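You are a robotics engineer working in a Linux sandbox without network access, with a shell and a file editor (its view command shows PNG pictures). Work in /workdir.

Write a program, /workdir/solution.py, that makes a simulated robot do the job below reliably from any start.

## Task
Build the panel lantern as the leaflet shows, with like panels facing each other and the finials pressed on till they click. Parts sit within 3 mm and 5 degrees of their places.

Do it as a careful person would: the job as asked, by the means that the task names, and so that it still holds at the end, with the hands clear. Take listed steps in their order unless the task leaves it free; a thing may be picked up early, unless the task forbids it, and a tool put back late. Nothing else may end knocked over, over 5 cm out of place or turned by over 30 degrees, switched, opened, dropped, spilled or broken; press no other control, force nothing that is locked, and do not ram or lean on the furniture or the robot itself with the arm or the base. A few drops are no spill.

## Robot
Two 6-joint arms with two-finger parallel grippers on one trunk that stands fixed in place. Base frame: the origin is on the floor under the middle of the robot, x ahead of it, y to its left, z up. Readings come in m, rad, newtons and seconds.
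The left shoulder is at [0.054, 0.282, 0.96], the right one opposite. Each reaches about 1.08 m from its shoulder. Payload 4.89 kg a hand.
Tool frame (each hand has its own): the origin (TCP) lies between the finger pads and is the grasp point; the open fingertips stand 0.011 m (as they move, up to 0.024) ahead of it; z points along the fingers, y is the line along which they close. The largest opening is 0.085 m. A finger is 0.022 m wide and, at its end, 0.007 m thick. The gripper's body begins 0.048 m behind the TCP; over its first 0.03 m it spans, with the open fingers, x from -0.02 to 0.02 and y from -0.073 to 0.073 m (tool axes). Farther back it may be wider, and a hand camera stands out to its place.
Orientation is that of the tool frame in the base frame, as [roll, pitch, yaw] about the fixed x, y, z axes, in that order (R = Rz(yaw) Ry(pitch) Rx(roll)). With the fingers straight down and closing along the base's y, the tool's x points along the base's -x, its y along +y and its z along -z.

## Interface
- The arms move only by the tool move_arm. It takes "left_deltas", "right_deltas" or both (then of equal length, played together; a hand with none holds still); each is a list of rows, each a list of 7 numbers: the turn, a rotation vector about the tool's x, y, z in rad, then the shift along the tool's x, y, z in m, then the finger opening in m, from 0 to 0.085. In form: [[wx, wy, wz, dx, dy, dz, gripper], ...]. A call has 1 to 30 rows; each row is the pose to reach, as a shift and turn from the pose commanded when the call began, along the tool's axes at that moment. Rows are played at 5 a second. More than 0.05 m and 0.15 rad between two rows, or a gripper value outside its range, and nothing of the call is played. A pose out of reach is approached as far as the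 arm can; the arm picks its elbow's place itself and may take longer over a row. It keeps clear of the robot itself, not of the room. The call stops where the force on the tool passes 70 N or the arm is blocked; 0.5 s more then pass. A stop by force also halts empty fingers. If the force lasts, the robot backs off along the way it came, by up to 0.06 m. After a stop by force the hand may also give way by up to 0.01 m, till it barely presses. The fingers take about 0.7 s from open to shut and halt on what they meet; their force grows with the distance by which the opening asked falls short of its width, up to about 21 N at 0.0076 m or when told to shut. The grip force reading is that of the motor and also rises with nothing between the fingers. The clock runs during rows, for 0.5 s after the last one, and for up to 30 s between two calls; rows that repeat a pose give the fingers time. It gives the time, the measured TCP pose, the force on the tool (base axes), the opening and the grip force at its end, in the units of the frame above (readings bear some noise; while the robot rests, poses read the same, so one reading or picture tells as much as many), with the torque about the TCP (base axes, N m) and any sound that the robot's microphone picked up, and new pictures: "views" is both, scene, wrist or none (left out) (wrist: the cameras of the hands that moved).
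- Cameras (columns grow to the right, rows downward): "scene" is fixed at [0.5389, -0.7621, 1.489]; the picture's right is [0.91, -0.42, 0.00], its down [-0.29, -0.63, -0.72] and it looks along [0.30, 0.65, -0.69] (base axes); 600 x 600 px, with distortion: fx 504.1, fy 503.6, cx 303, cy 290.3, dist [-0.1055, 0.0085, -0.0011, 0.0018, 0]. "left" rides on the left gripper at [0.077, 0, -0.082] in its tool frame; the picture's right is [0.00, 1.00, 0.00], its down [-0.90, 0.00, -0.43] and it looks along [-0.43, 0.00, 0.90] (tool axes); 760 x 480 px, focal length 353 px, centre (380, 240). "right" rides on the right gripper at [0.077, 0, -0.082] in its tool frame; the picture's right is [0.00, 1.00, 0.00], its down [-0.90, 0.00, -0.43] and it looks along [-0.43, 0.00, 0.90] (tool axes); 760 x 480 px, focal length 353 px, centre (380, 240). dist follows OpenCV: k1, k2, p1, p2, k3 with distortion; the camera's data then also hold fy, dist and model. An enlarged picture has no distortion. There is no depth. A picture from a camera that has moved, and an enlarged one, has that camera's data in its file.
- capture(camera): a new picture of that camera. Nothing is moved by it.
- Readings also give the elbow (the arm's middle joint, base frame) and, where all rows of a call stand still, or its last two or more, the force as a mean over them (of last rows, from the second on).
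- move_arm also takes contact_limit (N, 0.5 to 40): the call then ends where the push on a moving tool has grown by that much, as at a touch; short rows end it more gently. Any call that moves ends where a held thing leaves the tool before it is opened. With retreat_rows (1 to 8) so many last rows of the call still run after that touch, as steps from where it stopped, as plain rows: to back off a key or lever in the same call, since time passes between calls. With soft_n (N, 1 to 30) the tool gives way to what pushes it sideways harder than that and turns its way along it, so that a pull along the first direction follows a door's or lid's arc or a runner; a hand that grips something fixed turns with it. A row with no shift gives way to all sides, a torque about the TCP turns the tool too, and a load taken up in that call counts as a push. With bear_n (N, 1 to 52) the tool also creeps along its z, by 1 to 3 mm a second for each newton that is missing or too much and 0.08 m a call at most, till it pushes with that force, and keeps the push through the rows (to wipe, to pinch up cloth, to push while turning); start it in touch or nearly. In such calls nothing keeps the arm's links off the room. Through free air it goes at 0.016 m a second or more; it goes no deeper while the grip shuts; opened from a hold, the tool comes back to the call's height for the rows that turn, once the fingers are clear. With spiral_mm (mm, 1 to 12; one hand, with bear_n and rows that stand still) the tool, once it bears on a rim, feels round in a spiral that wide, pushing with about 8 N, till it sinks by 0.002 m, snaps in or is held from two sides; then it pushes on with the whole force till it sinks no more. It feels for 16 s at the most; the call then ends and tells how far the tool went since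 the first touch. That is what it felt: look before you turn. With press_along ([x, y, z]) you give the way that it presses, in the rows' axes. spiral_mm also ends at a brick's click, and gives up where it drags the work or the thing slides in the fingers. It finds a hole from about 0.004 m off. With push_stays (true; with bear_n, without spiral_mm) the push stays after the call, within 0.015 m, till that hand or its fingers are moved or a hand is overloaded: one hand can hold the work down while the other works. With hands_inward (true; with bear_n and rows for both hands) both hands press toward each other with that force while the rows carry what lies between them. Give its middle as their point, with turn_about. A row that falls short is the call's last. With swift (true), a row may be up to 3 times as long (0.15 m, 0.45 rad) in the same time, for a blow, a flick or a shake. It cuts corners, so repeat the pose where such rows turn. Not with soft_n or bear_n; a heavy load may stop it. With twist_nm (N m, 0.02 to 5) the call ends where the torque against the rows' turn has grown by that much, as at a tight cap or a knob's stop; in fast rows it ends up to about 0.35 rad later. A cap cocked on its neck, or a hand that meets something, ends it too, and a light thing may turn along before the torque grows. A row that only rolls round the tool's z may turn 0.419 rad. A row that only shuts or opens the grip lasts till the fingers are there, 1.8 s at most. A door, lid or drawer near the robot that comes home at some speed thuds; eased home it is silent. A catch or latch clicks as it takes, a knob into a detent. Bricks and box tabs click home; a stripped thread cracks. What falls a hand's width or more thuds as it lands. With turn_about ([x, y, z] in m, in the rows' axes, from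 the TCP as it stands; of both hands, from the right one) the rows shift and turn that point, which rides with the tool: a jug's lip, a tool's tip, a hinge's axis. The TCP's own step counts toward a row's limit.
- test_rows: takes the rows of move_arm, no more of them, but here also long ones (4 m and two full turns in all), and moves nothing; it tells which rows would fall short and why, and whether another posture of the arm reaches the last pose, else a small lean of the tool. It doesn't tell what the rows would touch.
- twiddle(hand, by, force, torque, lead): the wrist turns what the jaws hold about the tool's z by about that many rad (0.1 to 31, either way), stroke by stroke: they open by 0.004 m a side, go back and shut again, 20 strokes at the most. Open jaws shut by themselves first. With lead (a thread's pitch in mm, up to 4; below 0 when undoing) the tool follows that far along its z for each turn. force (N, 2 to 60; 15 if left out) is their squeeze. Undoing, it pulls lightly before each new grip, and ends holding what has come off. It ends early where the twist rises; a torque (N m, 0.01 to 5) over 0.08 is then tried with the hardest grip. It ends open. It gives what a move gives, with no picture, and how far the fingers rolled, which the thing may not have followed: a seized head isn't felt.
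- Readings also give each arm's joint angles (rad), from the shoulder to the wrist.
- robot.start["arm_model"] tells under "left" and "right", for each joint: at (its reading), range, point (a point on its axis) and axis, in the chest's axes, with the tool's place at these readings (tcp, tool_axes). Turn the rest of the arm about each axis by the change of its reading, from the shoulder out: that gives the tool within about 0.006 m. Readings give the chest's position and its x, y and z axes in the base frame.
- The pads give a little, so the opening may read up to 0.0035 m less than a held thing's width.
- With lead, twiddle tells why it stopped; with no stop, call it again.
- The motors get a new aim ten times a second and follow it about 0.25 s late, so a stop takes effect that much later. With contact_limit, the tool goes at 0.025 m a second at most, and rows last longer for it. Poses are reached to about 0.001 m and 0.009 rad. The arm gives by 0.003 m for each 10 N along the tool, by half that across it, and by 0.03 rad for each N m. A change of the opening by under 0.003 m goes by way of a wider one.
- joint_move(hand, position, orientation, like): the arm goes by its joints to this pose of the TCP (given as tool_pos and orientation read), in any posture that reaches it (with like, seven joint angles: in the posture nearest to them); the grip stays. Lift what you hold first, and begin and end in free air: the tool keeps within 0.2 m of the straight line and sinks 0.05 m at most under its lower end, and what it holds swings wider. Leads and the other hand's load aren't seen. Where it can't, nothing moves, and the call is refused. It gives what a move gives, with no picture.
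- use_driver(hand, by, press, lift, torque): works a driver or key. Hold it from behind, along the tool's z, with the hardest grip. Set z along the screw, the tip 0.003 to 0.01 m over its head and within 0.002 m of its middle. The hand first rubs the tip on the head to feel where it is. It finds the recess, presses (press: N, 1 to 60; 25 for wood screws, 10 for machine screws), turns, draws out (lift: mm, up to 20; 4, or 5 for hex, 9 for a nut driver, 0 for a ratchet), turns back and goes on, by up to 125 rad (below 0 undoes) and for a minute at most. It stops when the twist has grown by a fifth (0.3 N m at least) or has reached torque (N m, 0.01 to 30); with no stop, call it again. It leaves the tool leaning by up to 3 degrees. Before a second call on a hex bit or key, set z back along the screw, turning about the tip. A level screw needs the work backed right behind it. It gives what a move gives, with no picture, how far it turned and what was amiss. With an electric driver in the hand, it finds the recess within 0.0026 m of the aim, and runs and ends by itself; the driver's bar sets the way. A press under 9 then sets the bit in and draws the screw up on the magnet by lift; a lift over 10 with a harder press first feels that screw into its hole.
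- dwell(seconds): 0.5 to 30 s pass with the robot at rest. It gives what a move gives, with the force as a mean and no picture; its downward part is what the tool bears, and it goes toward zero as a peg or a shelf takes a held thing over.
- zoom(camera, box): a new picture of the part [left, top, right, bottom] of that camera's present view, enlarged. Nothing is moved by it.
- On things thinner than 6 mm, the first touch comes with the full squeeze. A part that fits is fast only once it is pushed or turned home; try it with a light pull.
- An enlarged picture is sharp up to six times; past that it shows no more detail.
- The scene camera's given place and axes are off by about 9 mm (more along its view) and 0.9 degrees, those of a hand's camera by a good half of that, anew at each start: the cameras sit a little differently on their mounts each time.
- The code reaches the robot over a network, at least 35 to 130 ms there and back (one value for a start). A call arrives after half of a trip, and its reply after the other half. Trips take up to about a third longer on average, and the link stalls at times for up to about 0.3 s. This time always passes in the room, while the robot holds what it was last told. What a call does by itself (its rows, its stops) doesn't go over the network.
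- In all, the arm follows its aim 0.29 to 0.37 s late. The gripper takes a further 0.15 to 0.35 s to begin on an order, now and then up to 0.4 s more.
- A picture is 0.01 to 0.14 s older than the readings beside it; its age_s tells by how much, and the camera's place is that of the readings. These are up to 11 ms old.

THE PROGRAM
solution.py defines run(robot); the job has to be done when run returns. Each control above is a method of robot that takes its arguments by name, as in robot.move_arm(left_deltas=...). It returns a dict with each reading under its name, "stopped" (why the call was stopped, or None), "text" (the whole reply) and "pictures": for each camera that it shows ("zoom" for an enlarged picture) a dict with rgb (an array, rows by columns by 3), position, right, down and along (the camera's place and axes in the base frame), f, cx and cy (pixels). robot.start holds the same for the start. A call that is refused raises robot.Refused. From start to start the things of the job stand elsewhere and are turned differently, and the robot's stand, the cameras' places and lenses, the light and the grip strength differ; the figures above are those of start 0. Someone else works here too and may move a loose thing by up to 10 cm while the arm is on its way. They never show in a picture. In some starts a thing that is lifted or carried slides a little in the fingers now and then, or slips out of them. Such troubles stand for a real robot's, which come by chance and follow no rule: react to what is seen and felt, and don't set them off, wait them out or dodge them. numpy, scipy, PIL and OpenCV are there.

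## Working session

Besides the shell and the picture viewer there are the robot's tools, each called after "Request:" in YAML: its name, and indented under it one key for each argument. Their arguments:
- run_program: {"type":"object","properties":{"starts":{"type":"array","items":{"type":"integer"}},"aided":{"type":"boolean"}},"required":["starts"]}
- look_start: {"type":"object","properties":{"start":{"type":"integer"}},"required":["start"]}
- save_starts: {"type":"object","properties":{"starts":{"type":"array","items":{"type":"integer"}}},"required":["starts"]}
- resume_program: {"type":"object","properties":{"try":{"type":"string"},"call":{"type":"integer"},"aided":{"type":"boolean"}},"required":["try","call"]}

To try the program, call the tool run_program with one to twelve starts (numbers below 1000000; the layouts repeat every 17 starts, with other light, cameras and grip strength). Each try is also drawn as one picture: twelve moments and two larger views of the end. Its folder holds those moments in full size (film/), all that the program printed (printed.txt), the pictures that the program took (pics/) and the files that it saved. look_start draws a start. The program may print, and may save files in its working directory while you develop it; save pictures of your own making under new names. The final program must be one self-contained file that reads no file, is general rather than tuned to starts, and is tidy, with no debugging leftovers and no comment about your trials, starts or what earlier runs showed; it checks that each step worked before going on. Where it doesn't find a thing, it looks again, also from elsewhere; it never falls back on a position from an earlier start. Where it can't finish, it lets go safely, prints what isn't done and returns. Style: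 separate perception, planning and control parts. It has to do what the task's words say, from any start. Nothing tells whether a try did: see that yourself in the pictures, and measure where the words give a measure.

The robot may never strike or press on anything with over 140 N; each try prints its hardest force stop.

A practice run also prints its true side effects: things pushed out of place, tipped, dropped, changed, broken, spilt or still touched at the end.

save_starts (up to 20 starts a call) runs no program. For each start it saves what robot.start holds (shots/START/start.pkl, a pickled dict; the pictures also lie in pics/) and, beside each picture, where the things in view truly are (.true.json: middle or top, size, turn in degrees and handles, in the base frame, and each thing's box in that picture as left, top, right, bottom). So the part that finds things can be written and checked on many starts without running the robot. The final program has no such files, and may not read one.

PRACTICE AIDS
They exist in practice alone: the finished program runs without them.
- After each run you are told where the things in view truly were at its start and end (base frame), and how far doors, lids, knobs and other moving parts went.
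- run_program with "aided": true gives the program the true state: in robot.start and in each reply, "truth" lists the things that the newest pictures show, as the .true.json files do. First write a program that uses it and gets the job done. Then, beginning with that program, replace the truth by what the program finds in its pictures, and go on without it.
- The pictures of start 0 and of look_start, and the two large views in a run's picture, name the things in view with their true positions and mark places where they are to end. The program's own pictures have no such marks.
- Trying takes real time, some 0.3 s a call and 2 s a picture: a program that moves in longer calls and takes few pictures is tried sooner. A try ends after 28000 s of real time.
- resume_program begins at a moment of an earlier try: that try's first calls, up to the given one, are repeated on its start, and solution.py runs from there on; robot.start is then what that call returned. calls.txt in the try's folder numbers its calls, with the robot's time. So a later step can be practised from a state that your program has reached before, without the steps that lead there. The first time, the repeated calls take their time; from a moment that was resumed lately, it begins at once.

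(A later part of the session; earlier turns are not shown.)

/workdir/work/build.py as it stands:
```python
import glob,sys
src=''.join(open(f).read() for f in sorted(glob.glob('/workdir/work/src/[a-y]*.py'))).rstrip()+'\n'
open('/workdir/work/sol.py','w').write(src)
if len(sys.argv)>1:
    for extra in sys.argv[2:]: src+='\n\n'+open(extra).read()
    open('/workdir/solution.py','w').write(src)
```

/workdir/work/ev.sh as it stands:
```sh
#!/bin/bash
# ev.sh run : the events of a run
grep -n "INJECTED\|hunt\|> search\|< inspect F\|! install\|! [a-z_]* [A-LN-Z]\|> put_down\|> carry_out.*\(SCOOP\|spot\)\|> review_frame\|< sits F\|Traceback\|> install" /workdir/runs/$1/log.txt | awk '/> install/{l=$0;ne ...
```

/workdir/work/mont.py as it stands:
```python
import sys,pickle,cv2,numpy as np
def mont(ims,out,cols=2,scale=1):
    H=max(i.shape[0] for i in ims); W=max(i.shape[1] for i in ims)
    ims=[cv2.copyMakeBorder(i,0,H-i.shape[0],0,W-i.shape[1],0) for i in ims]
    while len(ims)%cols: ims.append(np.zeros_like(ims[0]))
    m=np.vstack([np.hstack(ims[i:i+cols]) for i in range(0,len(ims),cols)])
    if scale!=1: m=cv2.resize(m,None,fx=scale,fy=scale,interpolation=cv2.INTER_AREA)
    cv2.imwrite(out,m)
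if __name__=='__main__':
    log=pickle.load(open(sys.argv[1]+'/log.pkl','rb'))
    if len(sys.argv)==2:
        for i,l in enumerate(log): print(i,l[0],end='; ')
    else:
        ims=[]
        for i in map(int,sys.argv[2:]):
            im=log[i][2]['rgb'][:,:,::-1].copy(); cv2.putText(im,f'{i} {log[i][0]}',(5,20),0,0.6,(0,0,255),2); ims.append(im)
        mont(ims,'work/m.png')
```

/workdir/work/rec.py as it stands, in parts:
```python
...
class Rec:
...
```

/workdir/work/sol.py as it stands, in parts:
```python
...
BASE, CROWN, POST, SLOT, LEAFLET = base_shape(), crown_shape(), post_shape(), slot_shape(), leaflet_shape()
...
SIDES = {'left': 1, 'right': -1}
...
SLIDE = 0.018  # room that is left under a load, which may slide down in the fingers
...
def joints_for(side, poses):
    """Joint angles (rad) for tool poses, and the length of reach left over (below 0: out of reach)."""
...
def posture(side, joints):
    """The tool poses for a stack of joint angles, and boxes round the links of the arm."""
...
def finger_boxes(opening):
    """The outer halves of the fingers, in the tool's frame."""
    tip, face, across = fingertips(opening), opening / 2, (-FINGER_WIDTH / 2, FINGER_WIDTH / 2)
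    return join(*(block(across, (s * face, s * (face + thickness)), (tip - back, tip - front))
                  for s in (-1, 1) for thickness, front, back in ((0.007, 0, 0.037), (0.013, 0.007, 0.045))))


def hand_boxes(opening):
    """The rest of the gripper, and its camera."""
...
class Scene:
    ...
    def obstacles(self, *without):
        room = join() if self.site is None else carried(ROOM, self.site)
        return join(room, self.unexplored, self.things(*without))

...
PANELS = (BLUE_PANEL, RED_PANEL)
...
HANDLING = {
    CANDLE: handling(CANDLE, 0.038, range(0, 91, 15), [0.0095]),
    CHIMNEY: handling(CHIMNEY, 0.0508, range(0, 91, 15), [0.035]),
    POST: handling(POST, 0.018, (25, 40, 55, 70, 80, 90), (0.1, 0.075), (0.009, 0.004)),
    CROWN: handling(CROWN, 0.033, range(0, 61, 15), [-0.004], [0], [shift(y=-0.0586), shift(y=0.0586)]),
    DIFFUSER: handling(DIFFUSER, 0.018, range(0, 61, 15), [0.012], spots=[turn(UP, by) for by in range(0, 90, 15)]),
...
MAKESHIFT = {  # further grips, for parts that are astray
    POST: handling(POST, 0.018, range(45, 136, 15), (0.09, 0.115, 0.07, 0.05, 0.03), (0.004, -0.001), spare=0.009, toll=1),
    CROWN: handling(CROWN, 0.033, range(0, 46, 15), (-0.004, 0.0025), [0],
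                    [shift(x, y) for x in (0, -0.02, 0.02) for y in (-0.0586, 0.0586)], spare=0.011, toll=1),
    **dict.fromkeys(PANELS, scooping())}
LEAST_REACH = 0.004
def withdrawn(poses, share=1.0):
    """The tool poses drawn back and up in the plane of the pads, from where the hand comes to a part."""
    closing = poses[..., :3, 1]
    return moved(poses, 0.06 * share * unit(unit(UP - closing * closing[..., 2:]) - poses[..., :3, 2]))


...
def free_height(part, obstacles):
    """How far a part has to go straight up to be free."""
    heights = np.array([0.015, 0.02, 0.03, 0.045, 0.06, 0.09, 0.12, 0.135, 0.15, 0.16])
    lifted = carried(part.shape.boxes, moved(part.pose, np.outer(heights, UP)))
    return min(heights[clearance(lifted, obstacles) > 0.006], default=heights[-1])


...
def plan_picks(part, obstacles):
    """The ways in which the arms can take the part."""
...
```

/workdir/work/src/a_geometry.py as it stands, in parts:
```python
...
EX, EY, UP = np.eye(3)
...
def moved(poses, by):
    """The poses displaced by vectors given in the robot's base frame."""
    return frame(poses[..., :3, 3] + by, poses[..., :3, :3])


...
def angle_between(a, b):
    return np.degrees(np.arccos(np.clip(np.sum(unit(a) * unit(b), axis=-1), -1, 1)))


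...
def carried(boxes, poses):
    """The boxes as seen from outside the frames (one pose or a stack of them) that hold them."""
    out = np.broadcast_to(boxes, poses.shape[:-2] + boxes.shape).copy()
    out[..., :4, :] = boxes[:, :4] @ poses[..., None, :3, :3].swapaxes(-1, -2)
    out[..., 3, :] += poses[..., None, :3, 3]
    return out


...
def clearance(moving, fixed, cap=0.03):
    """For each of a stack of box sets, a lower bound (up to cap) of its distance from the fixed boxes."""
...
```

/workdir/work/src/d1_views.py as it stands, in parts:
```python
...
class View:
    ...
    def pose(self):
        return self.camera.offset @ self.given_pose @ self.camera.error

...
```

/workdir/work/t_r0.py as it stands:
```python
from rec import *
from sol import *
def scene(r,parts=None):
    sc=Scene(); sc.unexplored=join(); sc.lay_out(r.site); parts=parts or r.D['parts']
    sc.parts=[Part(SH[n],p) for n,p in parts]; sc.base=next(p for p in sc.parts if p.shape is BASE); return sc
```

View /workdir/work/m.png

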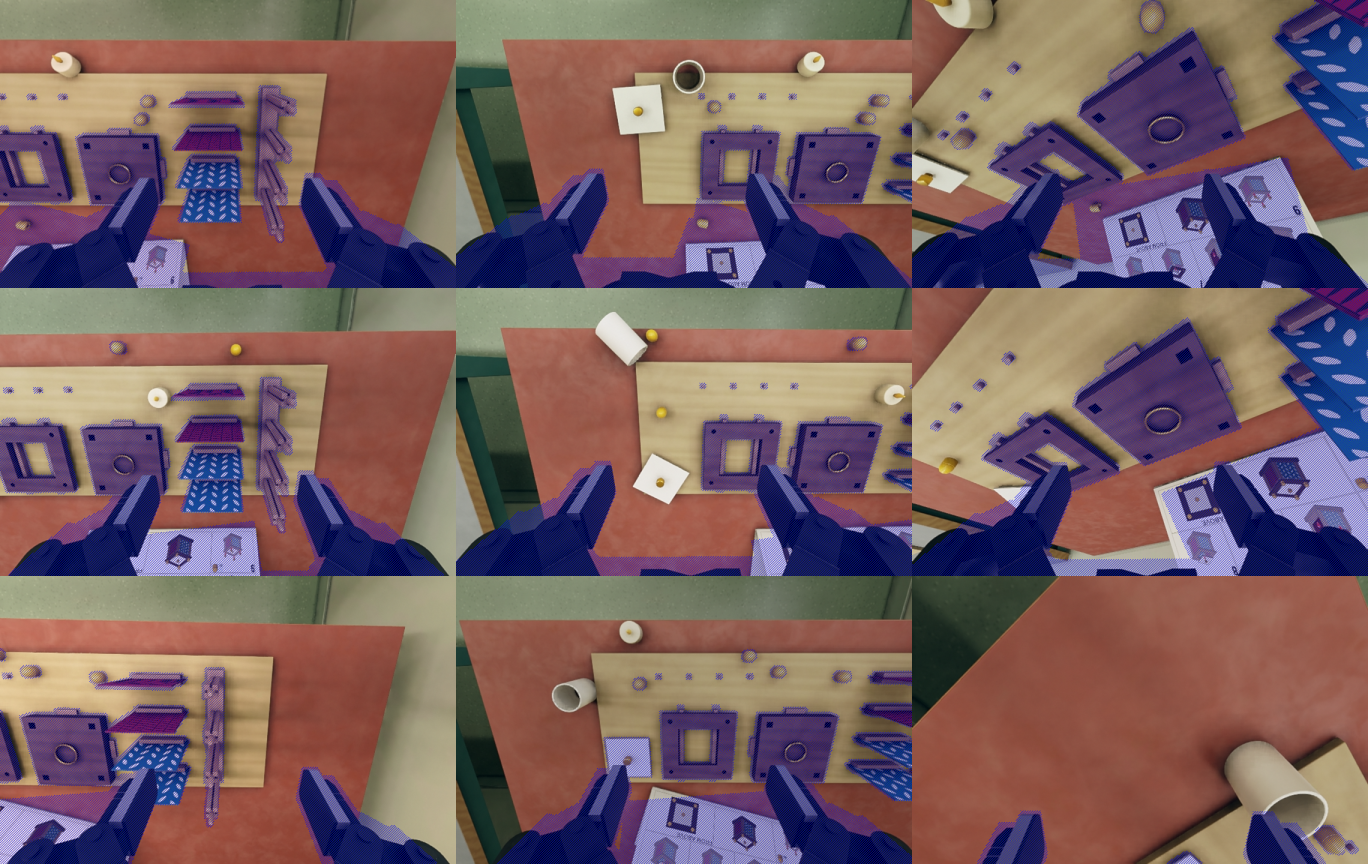

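```bash
cd /workdir/work && ./ev.sh 031_start37 1 50
```

```text
51: 39.8 > search diffuser 1
52: 39.8 > search chimney 1
53: 39.8 > search candle 1
54: 39.8 > search finial 4
178: 189.3 > install post 0
193: 212.4 INJECTED drop of post row 8 of 22
198: 221.0 > search post 4
205: 231.7 hunt 0 post@[-90 253 54] t4 [27, 28] vote 0.44 T [2.4 0.5 2.5] t0
212: 249.2 hunt 1 post@[-88 251 53] t1 [27, 28, 29, 30, 31] vote 0.29 T [0.4 2 3.4] t0
222: 249.2 ! install ('the post slipped out of the fingers')
223: 249.2 > review_frame
425: 446.3 > install blue panel 0
435: 462.2 INJECTED drop of blue panel row 11 of 13
452: 479.5 < inspect False
453: 479.5 > search blue panel 2
459: 487.9 hunt 2 blue panel@[-284 290 24] t79 [57, 58] vote 0.29 T [133.3 -99.6 11.2] t1
466: 502.6 hunt 3 blue panel@[-318 259 -16] t102 [57, 58, 59, 60, 61] vote -0.00 T [167.2 -68.4 51.4] t1
476: 517.5 hunt 4 blue panel@[13 188 49] t33 [62, 63] vote 0.71 T [-0.5 2.7 -4.4] t35
483: 531.9 hunt 5 blue panel@[15 187 35] t96 [62, 63, 64, 65, 66] vote 0.36 T [-2.7 3.2 9.6] t35
489: 531.9 ! install ('the blue panel slipped out of the fingers')
490: 531.9 > review_frame
503: 546.9 > install blue panel 0
513: 563.1 > search blue panel 2
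520: 573.1 hunt 6 blue panel@[16 183 35] t89 [69, 70] vote 0.21 T [-4.1 7.7 9.4] t35
527: 589.0 hunt 7 blue panel@[14 192 41] t145 [69, 70, 71, 72, 73] vote 0.27 T [-2 -1.9 3.2] t35
533: 589.0 ! install ('the blue panel cannot be taken straight to its place')
534: 589.0 > review_frame
547: 603.9 > install blue panel 0
557: 621.2 > search blue panel 2
564: 632.4 hunt 8 blue panel@[16 188 38] t85 [76, 77] vote 0.30 T [-4 2.1 6.3] t35
571: 646.6 hunt 9 blue panel@[15 192 37] t145 [76, 77, 78, 79, 80] vote 0.26 T [-2.2 -1.2 7.2] t35
577: 646.6 ! install ('the blue panel cannot be taken straight to its place')
578: 646.6 > review_frame
591: 661.5 > install blue panel 0
601: 676.1 > search blue panel 2
608: 687.4 hunt 10 blue panel@[13 189 42] t88 [83, 84] vote 0.29 T [-0.2 1.1 2.4] t35
615: 701.9 hunt 11 blue panel@[12 192 45] t86 [83, 84, 85, 86, 87] vote 0.30 T [0.1 -1.5 -0.8] t35
621: 701.9 ! install ('the blue panel cannot be taken straight to its place')
622: 701.9 > review_frame
635: 717.1 > install blue panel 0
645: 732.0 > search blue panel 2
652: 741.8 hunt 12 blue panel@[17 192 36] t82 [90, 91] vote 0.22 T [-4.6 -1.1 8.8] t35
659: 755.9 hunt 13 blue panel@[15 187 37] t95 [90, 91, 92, 93, 94] vote 0.30 T [-2.4 3.2 7.9] t35
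665: 755.9 ! install ('the blue panel cannot be taken straight to its place')
666: 755.9 > review_frame
679: 776.1 > install blue panel 0
689: 793.6 > search blue panel 2
696: 801.1 hunt 14 blue panel@[14 183 35] t91 [97, 98] vote 0.33 T [-2.2 7.9 9.8] t35
703: 820.3 hunt 15 blue panel@[10 189 47] t36 [97, 98, 99, 100, 101] vote 0.44 T [1.8 1.4 -2.8] t35
709: 820.3 ! install ('the blue panel cannot be taken straight to its place')
```

```bash
cd /workdir/work && sed -n '433,512p' ../runs/031_start37/log.txt | sed "s/  */ /g; s/\[ /[/g" | grep -v " view " | cut -c1-170 | head -75; python3 -c "
from mont import *
mont([cv2.imread('../runs/031_start37/v/%03d.png'%k) for k in (62,63,65,66)],'m.png',2,0.8)"
```

```text
 460.5 #182 l 14 rows [47.6 202. 105.4] e [-0.4 -0.3 0.6] 0.37 F [-0.3 0.3 -0.1] w20.0 sl62 {'contact_limit': 4} 
 462.2 #183 l 1 rows [47.6 202. 105.5] e [-0.3 -0.2 0.5] 0.31 F [-1. -0.4 0.2] w2.4 sl59 
 462.2 INJECTED drop of blue panel row 11 of 13
 466.9 #184 l 12 rows [48.4 202.2 152.8] e [0.5 -0. -0.2] 0.42 F [0. -0.2 -0.2] w0.2 sl52 {'contact_limit': 10} the held thing left the tool; the commanded pose is now th
 466.9 ! pick Mishap('the blue panel slipped out of the fingers')
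 468.2 #185 l 1 rows [48.4 202.2 152.8] e [0. 0. 0.] 0.00 F [1. -0.2 0.3] w21.0 sl52 
 470.8 #186 l 8 rows [49. 229.6 206.3] e [0.1 -0.3 0.3] 0.00 F [0.5 0.4 -0.1] w21.0 sl37 
 470.8 > inspect blue panel@[45. 190. 33.] t0
 474.3 #187 l 12 rows [31.7 191.3 188.6] e [-0.7 0.9 0. ] 0.19 F [-0.3 0.5 0.3] w21.0 sl50 
 476.3 #188 l 1 rows [31.7 191.3 188.6] e [-0.4 0.5 0. ] 0.20 F [0.2 0. 0.2] w84.8 sl50 
 479.5 #190 l 10 rows [-30.8 125.9 153.9] e [0.4 -0.5 0.8] 0.35 F [-0.9 0.1 0.4] w84.8 sl166 
 479.5 fit 219 blue panel [55, 56] 0.07/170 mid [44.6 190.2 33.1] d0 [-0.7 -0.5 -0.4] dR [-0.7 -0.2 0.1] tilt0.7 TRUE-fit [-32.3 0.2 11.4] t35
 479.5 fit 220 blue panel [55, 56] 0.20/182 mid [42.1 190.2 30.4] d0 [-1.7 -0.4 -3. ] dR [-0.6 -1.6 2. ] tilt1.7 TRUE-fit [-29.8 0.2 14.1] t35
 479.5 fit 221 blue panel [55, 56] 0.18/189 mid [43.9 189.8 41.2] d0 [-1.2 -1.6 -0.3] dR [-1.3 -0.3 0.4] tilt1.4 TRUE-fit [-31.6 0.7 3.3] t35
 479.5 fit 222 blue panel [55, 56] 0.18/195 mid [45.1 190.4 49.1] d0 [-0.2 -0.3 -0.4] dR [-0.7 -0.1 0.2] tilt0.7 TRUE-fit [-32.9 0. -4.6] t35
 479.5 fit 223 blue panel [55, 56] 0.19/210 mid [46. 190.6 54.4] d0 [0.4 -0. -3.1] dR [-0.6 0.2 0.2] tilt0.6 TRUE-fit [-33.7 -0.1 -9.9] t35
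 479.5 fit 224 blue panel [55, 56] 0.19/217 mid [45.7 190.7 63.3] d0 [1.6 -0.1 -2.2] dR [-0.8 -1.2 -0. ] tilt1.4 TRUE-fit [-33.5 -0.2 -18.8] t35
 479.5 < inspect False
 479.5 > search blue panel 2
 483.9 #192 l 12 rows [-48.8 173. 162.7] e [0.1 -0.5 0.1] 0.38 F [0.3 1.1 0.7] w84.8 sl187 
 487.9 #194 l 13 rows [7.9 348.6 251.9] e [0.7 0.2 -1. ] 0.28 F [0.7 0.1 -0.3] w84.8 sl97 
 487.9 > track_down blue panel
 487.9 hunt 2 blue panel@[-284. 290. 24.] t79 [57, 58] vote 0.29 TRUE-fit [133.3 -99.6 11.2] t1
 494.7 #196 l 9 rows [-271.5 353.9 174.7] e [1.1 -0.6 -1.3] 0.09 F [-0.1 -0.5 -0.2] w84.8 sl225 
 498.3 #198 l 12 rows [-301.7 187.3 153.2] e [-2.1 -0. 0.5] 0.20 F [0.7 -0.9 -0.1] w84.8 sl194 
 502.6 #200 l 15 rows [-367.6 225.2 152.4] e [-0. 0.3 1.4] 0.18 F [0.1 -0.1 -0.2] w84.8 sl72 
 502.6 hunt 3 blue panel@[-318. 259. -16.] t102 [57, 58, 59, 60, 61] vote -0.00 TRUE-fit [167.2 -68.4 51.4] t1
 502.6 fit 225 blue panel [57, 58, 59, 60, 61] 0.06/406 mid [-316. 259. -15.9] d0 [-0.7 1.6 1.2] dR [1.4 -0. 3.1] tilt103.4 TRUE-fit [165.2 -68.6 51.4] t1
 502.6 fit 226 blue panel [57, 58, 59, 60, 61] 0.06/406 mid [-315.7 258.7 -15.2] d0 [0.6 -0.4 0.3] dR [-0.5 -0.1 -0.4] tilt103.0 TRUE-fit [165. -68.3 50.7] t1
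 502.6 fit 227 blue panel [57, 58, 59, 60, 61] 0.06/387 mid [-319.7 261.9 -16.2] d0 [-3.3 2.1 -0.9] dR [-2.1 1.6 2.3] tilt22.7 TRUE-fit [169. -71.5 51.7] t1
 502.6 fit 228 blue panel [57, 58, 59, 60, 61] 0.06/385 mid [-320.2 262.1 -16.2] d0 [-0.4 1. -0. ] dR [0.6 -0. 0.5] tilt22.6 TRUE-fit [169.5 -71.6 51.7] t1
 514.0 #202 l 12 rows [-6.3 107.7 144.1] e [0.5 -1.6 0.8] 0.39 F [0.9 0.1 0.5] w84.8 sl176 
 517.5 #204 l 11 rows [87. 233.2 163. ] e [0.5 0.9 0.4] 0.19 F [0.1 -0.2 0.2] w84.8 sl51 
 517.5 > track_down blue panel
 517.5 hunt 4 blue panel@[13. 188. 49.] t33 [62, 63] vote 0.71 TRUE-fit [-0.5 2.7 -4.4] t35
 523.2 #206 l 3 rows [7. 234.1 206.4] e [-0.2 1.1 -1.3] 0.27 F [0.2 -0.5 0.8] w84.8 sl75 
 526.8 #208 l 11 rows [-36.8 95.9 177.8] e [0.3 -0.6 0.5] 0.25 F [-0.3 0.3 1.6] w84.8 sl101 
 531.9 #210 l 19 rows [-37.9 229.4 201.4] e [-0.5 -0.4 0.8] 0.38 F [-0.2 -0.1 0.6] w84.8 sl182 
 531.9 hunt 5 blue panel@[15. 187. 35.] t96 [62, 63, 64, 65, 66] vote 0.36 TRUE-fit [-2.7 3.2 9.6] t35
 531.9 fit 229 blue panel [62, 63, 64, 65, 66] 0.38/466 mid [13.7 183.1 30.9] d0 [5.8 -4.1 -6.6] dR [-2.5 1.7 -6.7] tilt93.2 TRUE-fit [-1.4 7.4 13.6] t35
 531.9 fit 230 blue panel [62, 63, 64, 65, 66] 0.38/466 mid [14. 183. 30.3] d0 [0.4 -0. -0.6] dR [-0. -0. -0.1] tilt93.2 TRUE-fit [-1.7 7.4 14.2] t35
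 531.9 fit 231 blue panel [62, 63, 64, 65, 66] 0.60/600 mid [12. 190.1 43.4] d0 [-1.8 9. 9.7] dR [-5.7 1.5 -2.1] tilt145.0 TRUE-fit [0.3 0.3 1.1] t35
 531.9 fit 232 blue panel [62, 63, 64, 65, 66] 0.60/599 mid [12. 190.2 43.4] d0 [-0. 0. 0.] dR [-0. -0. 0.] tilt145.0 TRUE-fit [0.3 0.3 1.1] t35
 531.9 ! carry_out Mishap('the blue panel slipped out of the fingers')
 531.9 ! install Mishap('the blue panel slipped out of the fingers')
 531.9 > review_frame
 542.8 #212 l 7 rows [-61.1 50. 235.9] e [-1.5 -0.3 -0.8] 0.23 F [-0.5 0.5 1.1] w84.8 sl150 
 546.9 #214 l 14 rows [-5.1 75.3 238.4] e [-0. 0.3 0.4] 0.13 F [-0.4 0.4 0.6] w84.8 sl64 
 546.9 fit 233 base [67, 68] 0.85/135 mid [0.2 -0.2 3.8] d0 [-0.1 -0.2 0.1] dR [0. 0. 0.] tilt0.1 
 546.9 fit 234 base [67, 68] 0.85/135 mid [0.1 -0.2 3.8] d0 [-0.1 -0.2 0.2] dR [0.1 0.1 0. ] tilt0.1 
 546.9 fit 235 candle [67, 68] 0.00/0 mid [0.1 -0.3 22.9] d0 [0. 0. 0.] dR [0. 0. -0.] tilt0.1 TRUE-fit [0.2 -0.3 -0.4] t0
 546.9 fit 236 chimney [67, 68] 0.80/245 mid [-0.2 0.6 37.6] d0 [-0.2 0.2 0.1] dR [-0.2 0.1 -0. ] tilt0.3 TRUE-fit [0.5 -0.2 0.9] t0
 546.9 fit 237 post [67, 68] 0.78/342 mid [57.9 -57.9 60.9] d0 [-0.5 -0. -0.6] dR [-0. 0. 0.1] tilt0.2 TRUE-fit [0.4 0.4 1.6] t0
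 546.9 fit 238 post [67, 68] 0.77/370 mid [58. 57.6 60.6] d0 [-0.7 -0.4 -0. ] dR [-0.2 0.2 -0.4] tilt0.3 TRUE-fit [0.3 -0.1 1.9] t0
 546.9 fit 239 post [67, 68] 0.77/371 mid [-58.1 -57.7 61.1] d0 [-0.4 0.5 -0. ] dR [0.2 0.2 1.2] tilt0.2 TRUE-fit [0.4 0.2 1.4] t0
 546.9 fit 240 post [67, 68] 0.78/376 mid [-57.6 58.2 60.8] d0 [-0.3 0.3 -0.1] dR [0.1 0.1 0.5] tilt0.1 TRUE-fit [-0.1 0.3 1.7] t0
 546.9 > install blue panel 0
 546.9 > set_aside blue panel@[12. 190. 43.] t35
 546.9 < set_aside False
 546.9 > drag_free blue panel@[12. 190. 43.] t35
 546.9 > drag
 552.9 #216 l 1 rows [-5.2 74.9 238.4] e [-0.1 -0.2 0.2] 0.10 F [-0.3 1.1 -0.2] w0.1 sl64 
 557.7 #217 l 19 rows [25.5 211.7 110.8] e [0.2 0.3 0.3] 0.38 F [-0.4 -0.3 -0.4] w0.1 sl59 
 560.6 #218 l 12 rows [26.4 211.6 66.8] e [1.1 0.1 11.3] 0.18 F [0.1 0.5 0.2] w0.1 sl67 {'contact_limit': 2} stopped in row 12 (left hand): touch; the commanded pose now 
 563.1 #219 l 8 rows [25.7 212.2 127.4] e [-0. 0.7 0.7] 0.19 F [0.1 -0.2 0.4] w0.1 sl55 
 563.1 < drag True
```

View /workdir/work/m.png

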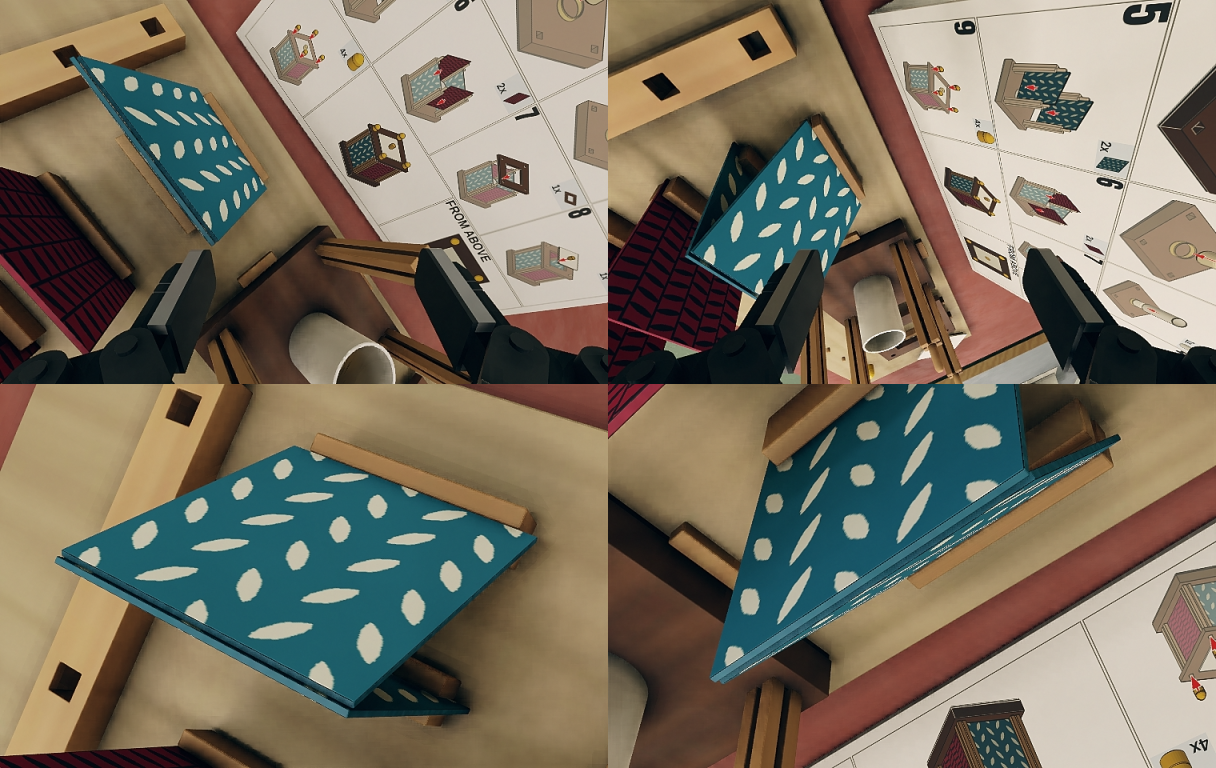

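```bash
cd /workdir/work && cat > t_pk.py <<'E'
from t_r0 import *
import sys
def why(sc,part,how,lift=None):
    ob=sc.obstacles(part); h=free_height(part,ob)+SLIDE+how.sag
    track=moved(part.pose,np.outer((1,0.25,0),h*UP)); out=[]
    for side in SIDES:
        G=(part.shape.turns[:,None]@(how.grips@how.pitches)[None]).reshape(-1,4,4)
        shut=track[None]@G[:,None]; opened=np.stack([withdrawn(shut[:,-1],s) for s in (0,0.4,1)],1)
        sl=joints_for(side,np.concatenate([shut,opened],1))[1].min(1); M=[sl-LEAST_REACH]
        for st,op in ((opened,how.opening),(shut,how.width)):
            stack=st.reshape(-1,4,4)
            M.append(clearance(carried(finger_boxes(op),stack),ob).reshape(-1,3).min(1)-0.0008)
            M.append(clearance(carried(hand_boxes(op),stack),ob).reshape(-1,3).min(1)-0.003)
            M.append(clearance(posture(side,joints_for(side,stack)[0])[1],ob).reshape(-1,3).min(1)-0.003)
        M=np.array(M).T*1000
        for k in np.argsort(-M.min(1))[:4]:
            t=shut[k,-1]; print(side,'lift%.0f'%(h*1000),'tcp',((t[:3,3]-sc.site[:3,3])*1000).round(),'z',np.round(t[:3,2],2).tolist(),'x',np.round(t[:3,0],1).tolist(),'reach,fo,ho,ao,fs,hs,as',M[k].round())
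if __name__=='__main__':
    r=Rec(sys.argv[1]); sc=scene(r)
    for p in sc.parts:
        if p.shape in (*PANELS,POST,CROWN) and 5<angle_between(p.pose[:3,2],UP)<175:
            p.astray=True; print(p.shape.name,(p.middle-sc.site[:3,3])*1000,len(plan_picks(p,sc.obstacles(p))))
            for how in (HANDLING[p.shape],MAKESHIFT[p.shape]): why(sc,p,how)
E
python3 t_pk.py 031_start37
```

```text
blue panel [ 11.6 189.5  44.1] 0
left lift38 tcp [-32. 233. 105.] z [0.56, -0.26, -0.79] x [0.1, 1.0, -0.2] reach,fo,ho,ao,fs,hs,as [251.   4.   7.  27.  -4.  12.  27.]
left lift38 tcp [-32. 233. 105.] z [0.56, -0.26, -0.79] x [-0.1, -1.0, 0.2] reach,fo,ho,ao,fs,hs,as [251.   4.   7.  27.  -4.  12.  27.]
left lift38 tcp [-32. 237. 105.] z [0.5, -0.5, -0.71] x [-0.3, -0.9, 0.4] reach,fo,ho,ao,fs,hs,as [233.   4.   8.  27.  -4.  13.  27.]
left lift38 tcp [-32. 237. 105.] z [0.5, -0.5, -0.71] x [0.3, 0.9, -0.4] reach,fo,ho,ao,fs,hs,as [233.   4.   8.  27.  -4.  13.  27.]
right lift38 tcp [-32. 182. 105.] z [0.5, 0.5, -0.71] x [-0.3, 0.9, 0.4] reach,fo,ho,ao,fs,hs,as [50.  4.  1. 27. -4.  5. 27.]
right lift38 tcp [-31. 186. 105.] z [0.56, 0.26, -0.79] x [-0.2, 1.0, 0.2] reach,fo,ho,ao,fs,hs,as [24.  4.  5. 27. -4. 10. 27.]
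right lift38 tcp [-31. 186. 105.] z [0.56, 0.26, -0.79] x [0.2, -1.0, -0.2] reach,fo,ho,ao,fs,hs,as [24.  4.  2. 27. -4.  2. 27.]
right lift38 tcp [-32. 167. 105.] z [0.5, 0.5, -0.71] x [-0.3, 0.9, 0.4] reach,fo,ho,ao,fs,hs,as [59.  4.  1. 27. -4.  5. 27.]
left lift123 tcp [-38. 219. 102.] z [0.58, 0.0, -0.82] x [-0.0, 1.0, 0.0] reach,fo,ho,ao,fs,hs,as [231.  -2.   4.  27.  -4.   9.  27.]
left lift123 tcp [-38. 219. 102.] z [0.58, 0.0, -0.82] x [0.0, -1.0, -0.0] reach,fo,ho,ao,fs,hs,as [231.  -2.   4.  27.  -4.   9.  27.]
left lift123 tcp [-38. 189. 102.] z [0.58, 0.0, -0.82] x [-0.0, 1.0, 0.0] reach,fo,ho,ao,fs,hs,as [224.  -2.   4.  27.  -4.   9.  27.]
left lift123 tcp [-38. 189. 102.] z [0.58, 0.0, -0.82] x [0.0, -1.0, -0.0] reach,fo,ho,ao,fs,hs,as [224.  -2.   4.  27.  -4.   9.  27.]
right lift123 tcp [-38. 159. 102.] z [0.58, 0.0, -0.82] x [-0.0, 1.0, 0.0] reach,fo,ho,ao,fs,hs,as [-3. -2.  4. 27. -4.  9. 27.]
right lift123 tcp [-38. 159. 102.] z [0.58, 0.0, -0.82] x [0.0, -1.0, -0.0] reach,fo,ho,ao,fs,hs,as [-3. -2.  4. 27. -4.  9. 27.]
right lift123 tcp [-36. 159.  99.] z [0.58, 0.0, -0.82] x [-0.0, 1.0, 0.0] reach,fo,ho,ao,fs,hs,as [-4. -2.  1. 27. -6.  6. 27.]
right lift123 tcp [-36. 159.  99.] z [0.58, 0.0, -0.82] x [0.0, -1.0, -0.0] reach,fo,ho,ao,fs,hs,as [-4. -2.  1. 27. -6.  6. 27.]
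```

```bash
cd /workdir/work; wc -l src/*.py; python3 build.py x; wc -l ../solution.py; cat t_pk.py
```

```text
   157 src/a_geometry.py
   214 src/b_parts.py
   104 src/c1_robot.py
    55 src/c2_scene.py
   226 src/d1_views.py
   188 src/d2_survey.py
    72 src/d3_fallen.py
   354 src/e1_grasps.py
   125 src/e2_paths.py
   157 src/f1_arm.py
   203 src/f2_hands.py
   300 src/g_job.py
  2155 total
2155 ../solution.py
from t_r0 import *
import sys
def why(sc,part,how,lift=None):
    ob=sc.obstacles(part); h=free_height(part,ob)+SLIDE+how.sag
    track=moved(part.pose,np.outer((1,0.25,0),h*UP)); out=[]
    for side in SIDES:
        G=(part.shape.turns[:,None]@(how.grips@how.pitches)[None]).reshape(-1,4,4)
        shut=track[None]@G[:,None]; opened=np.stack([withdrawn(shut[:,-1],s) for s in (0,0.4,1)],1)
        sl=joints_for(side,np.concatenate([shut,opened],1))[1].min(1); M=[sl-LEAST_REACH]
        for st,op in ((opened,how.opening),(shut,how.width)):
            stack=st.reshape(-1,4,4)
            M.append(clearance(carried(finger_boxes(op),stack),ob).reshape(-1,3).min(1)-0.0008)
            M.append(clearance(carried(hand_boxes(op),stack),ob).reshape(-1,3).min(1)-0.003)
            M.append(clearance(posture(side,joints_for(side,stack)[0])[1],ob).reshape(-1,3).min(1)-0.003)
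        M=np.array(M).T*1000
        for k in np.argsort(-M.min(1))[:4]:
            t=shut[k,-1]; print(side,'lift%.0f'%(h*1000),'tcp',((t[:3,3]-sc.site[:3,3])*1000).round(),'z',np.round(t[:3,2],2).tolist(),'x',np.round(t[:3,0],1).tolist(),'reach,fo,ho,ao,fs,hs,as',M[k].round())
if __name__=='__main__':
    r=Rec(sys.argv[1]); sc=scene(r)
    for p in sc.parts:
        if p.shape in (*PANELS,POST,CROWN) and 5<angle_between(p.pose[:3,2],UP)<175:
            p.astray=True; print(p.shape.name,(p.middle-sc.site[:3,3])*1000,len(plan_picks(p,sc.obstacles(p))))
            for how in (HANDLING[p.shape],MAKESHIFT[p.shape]): why(sc,p,how)
```

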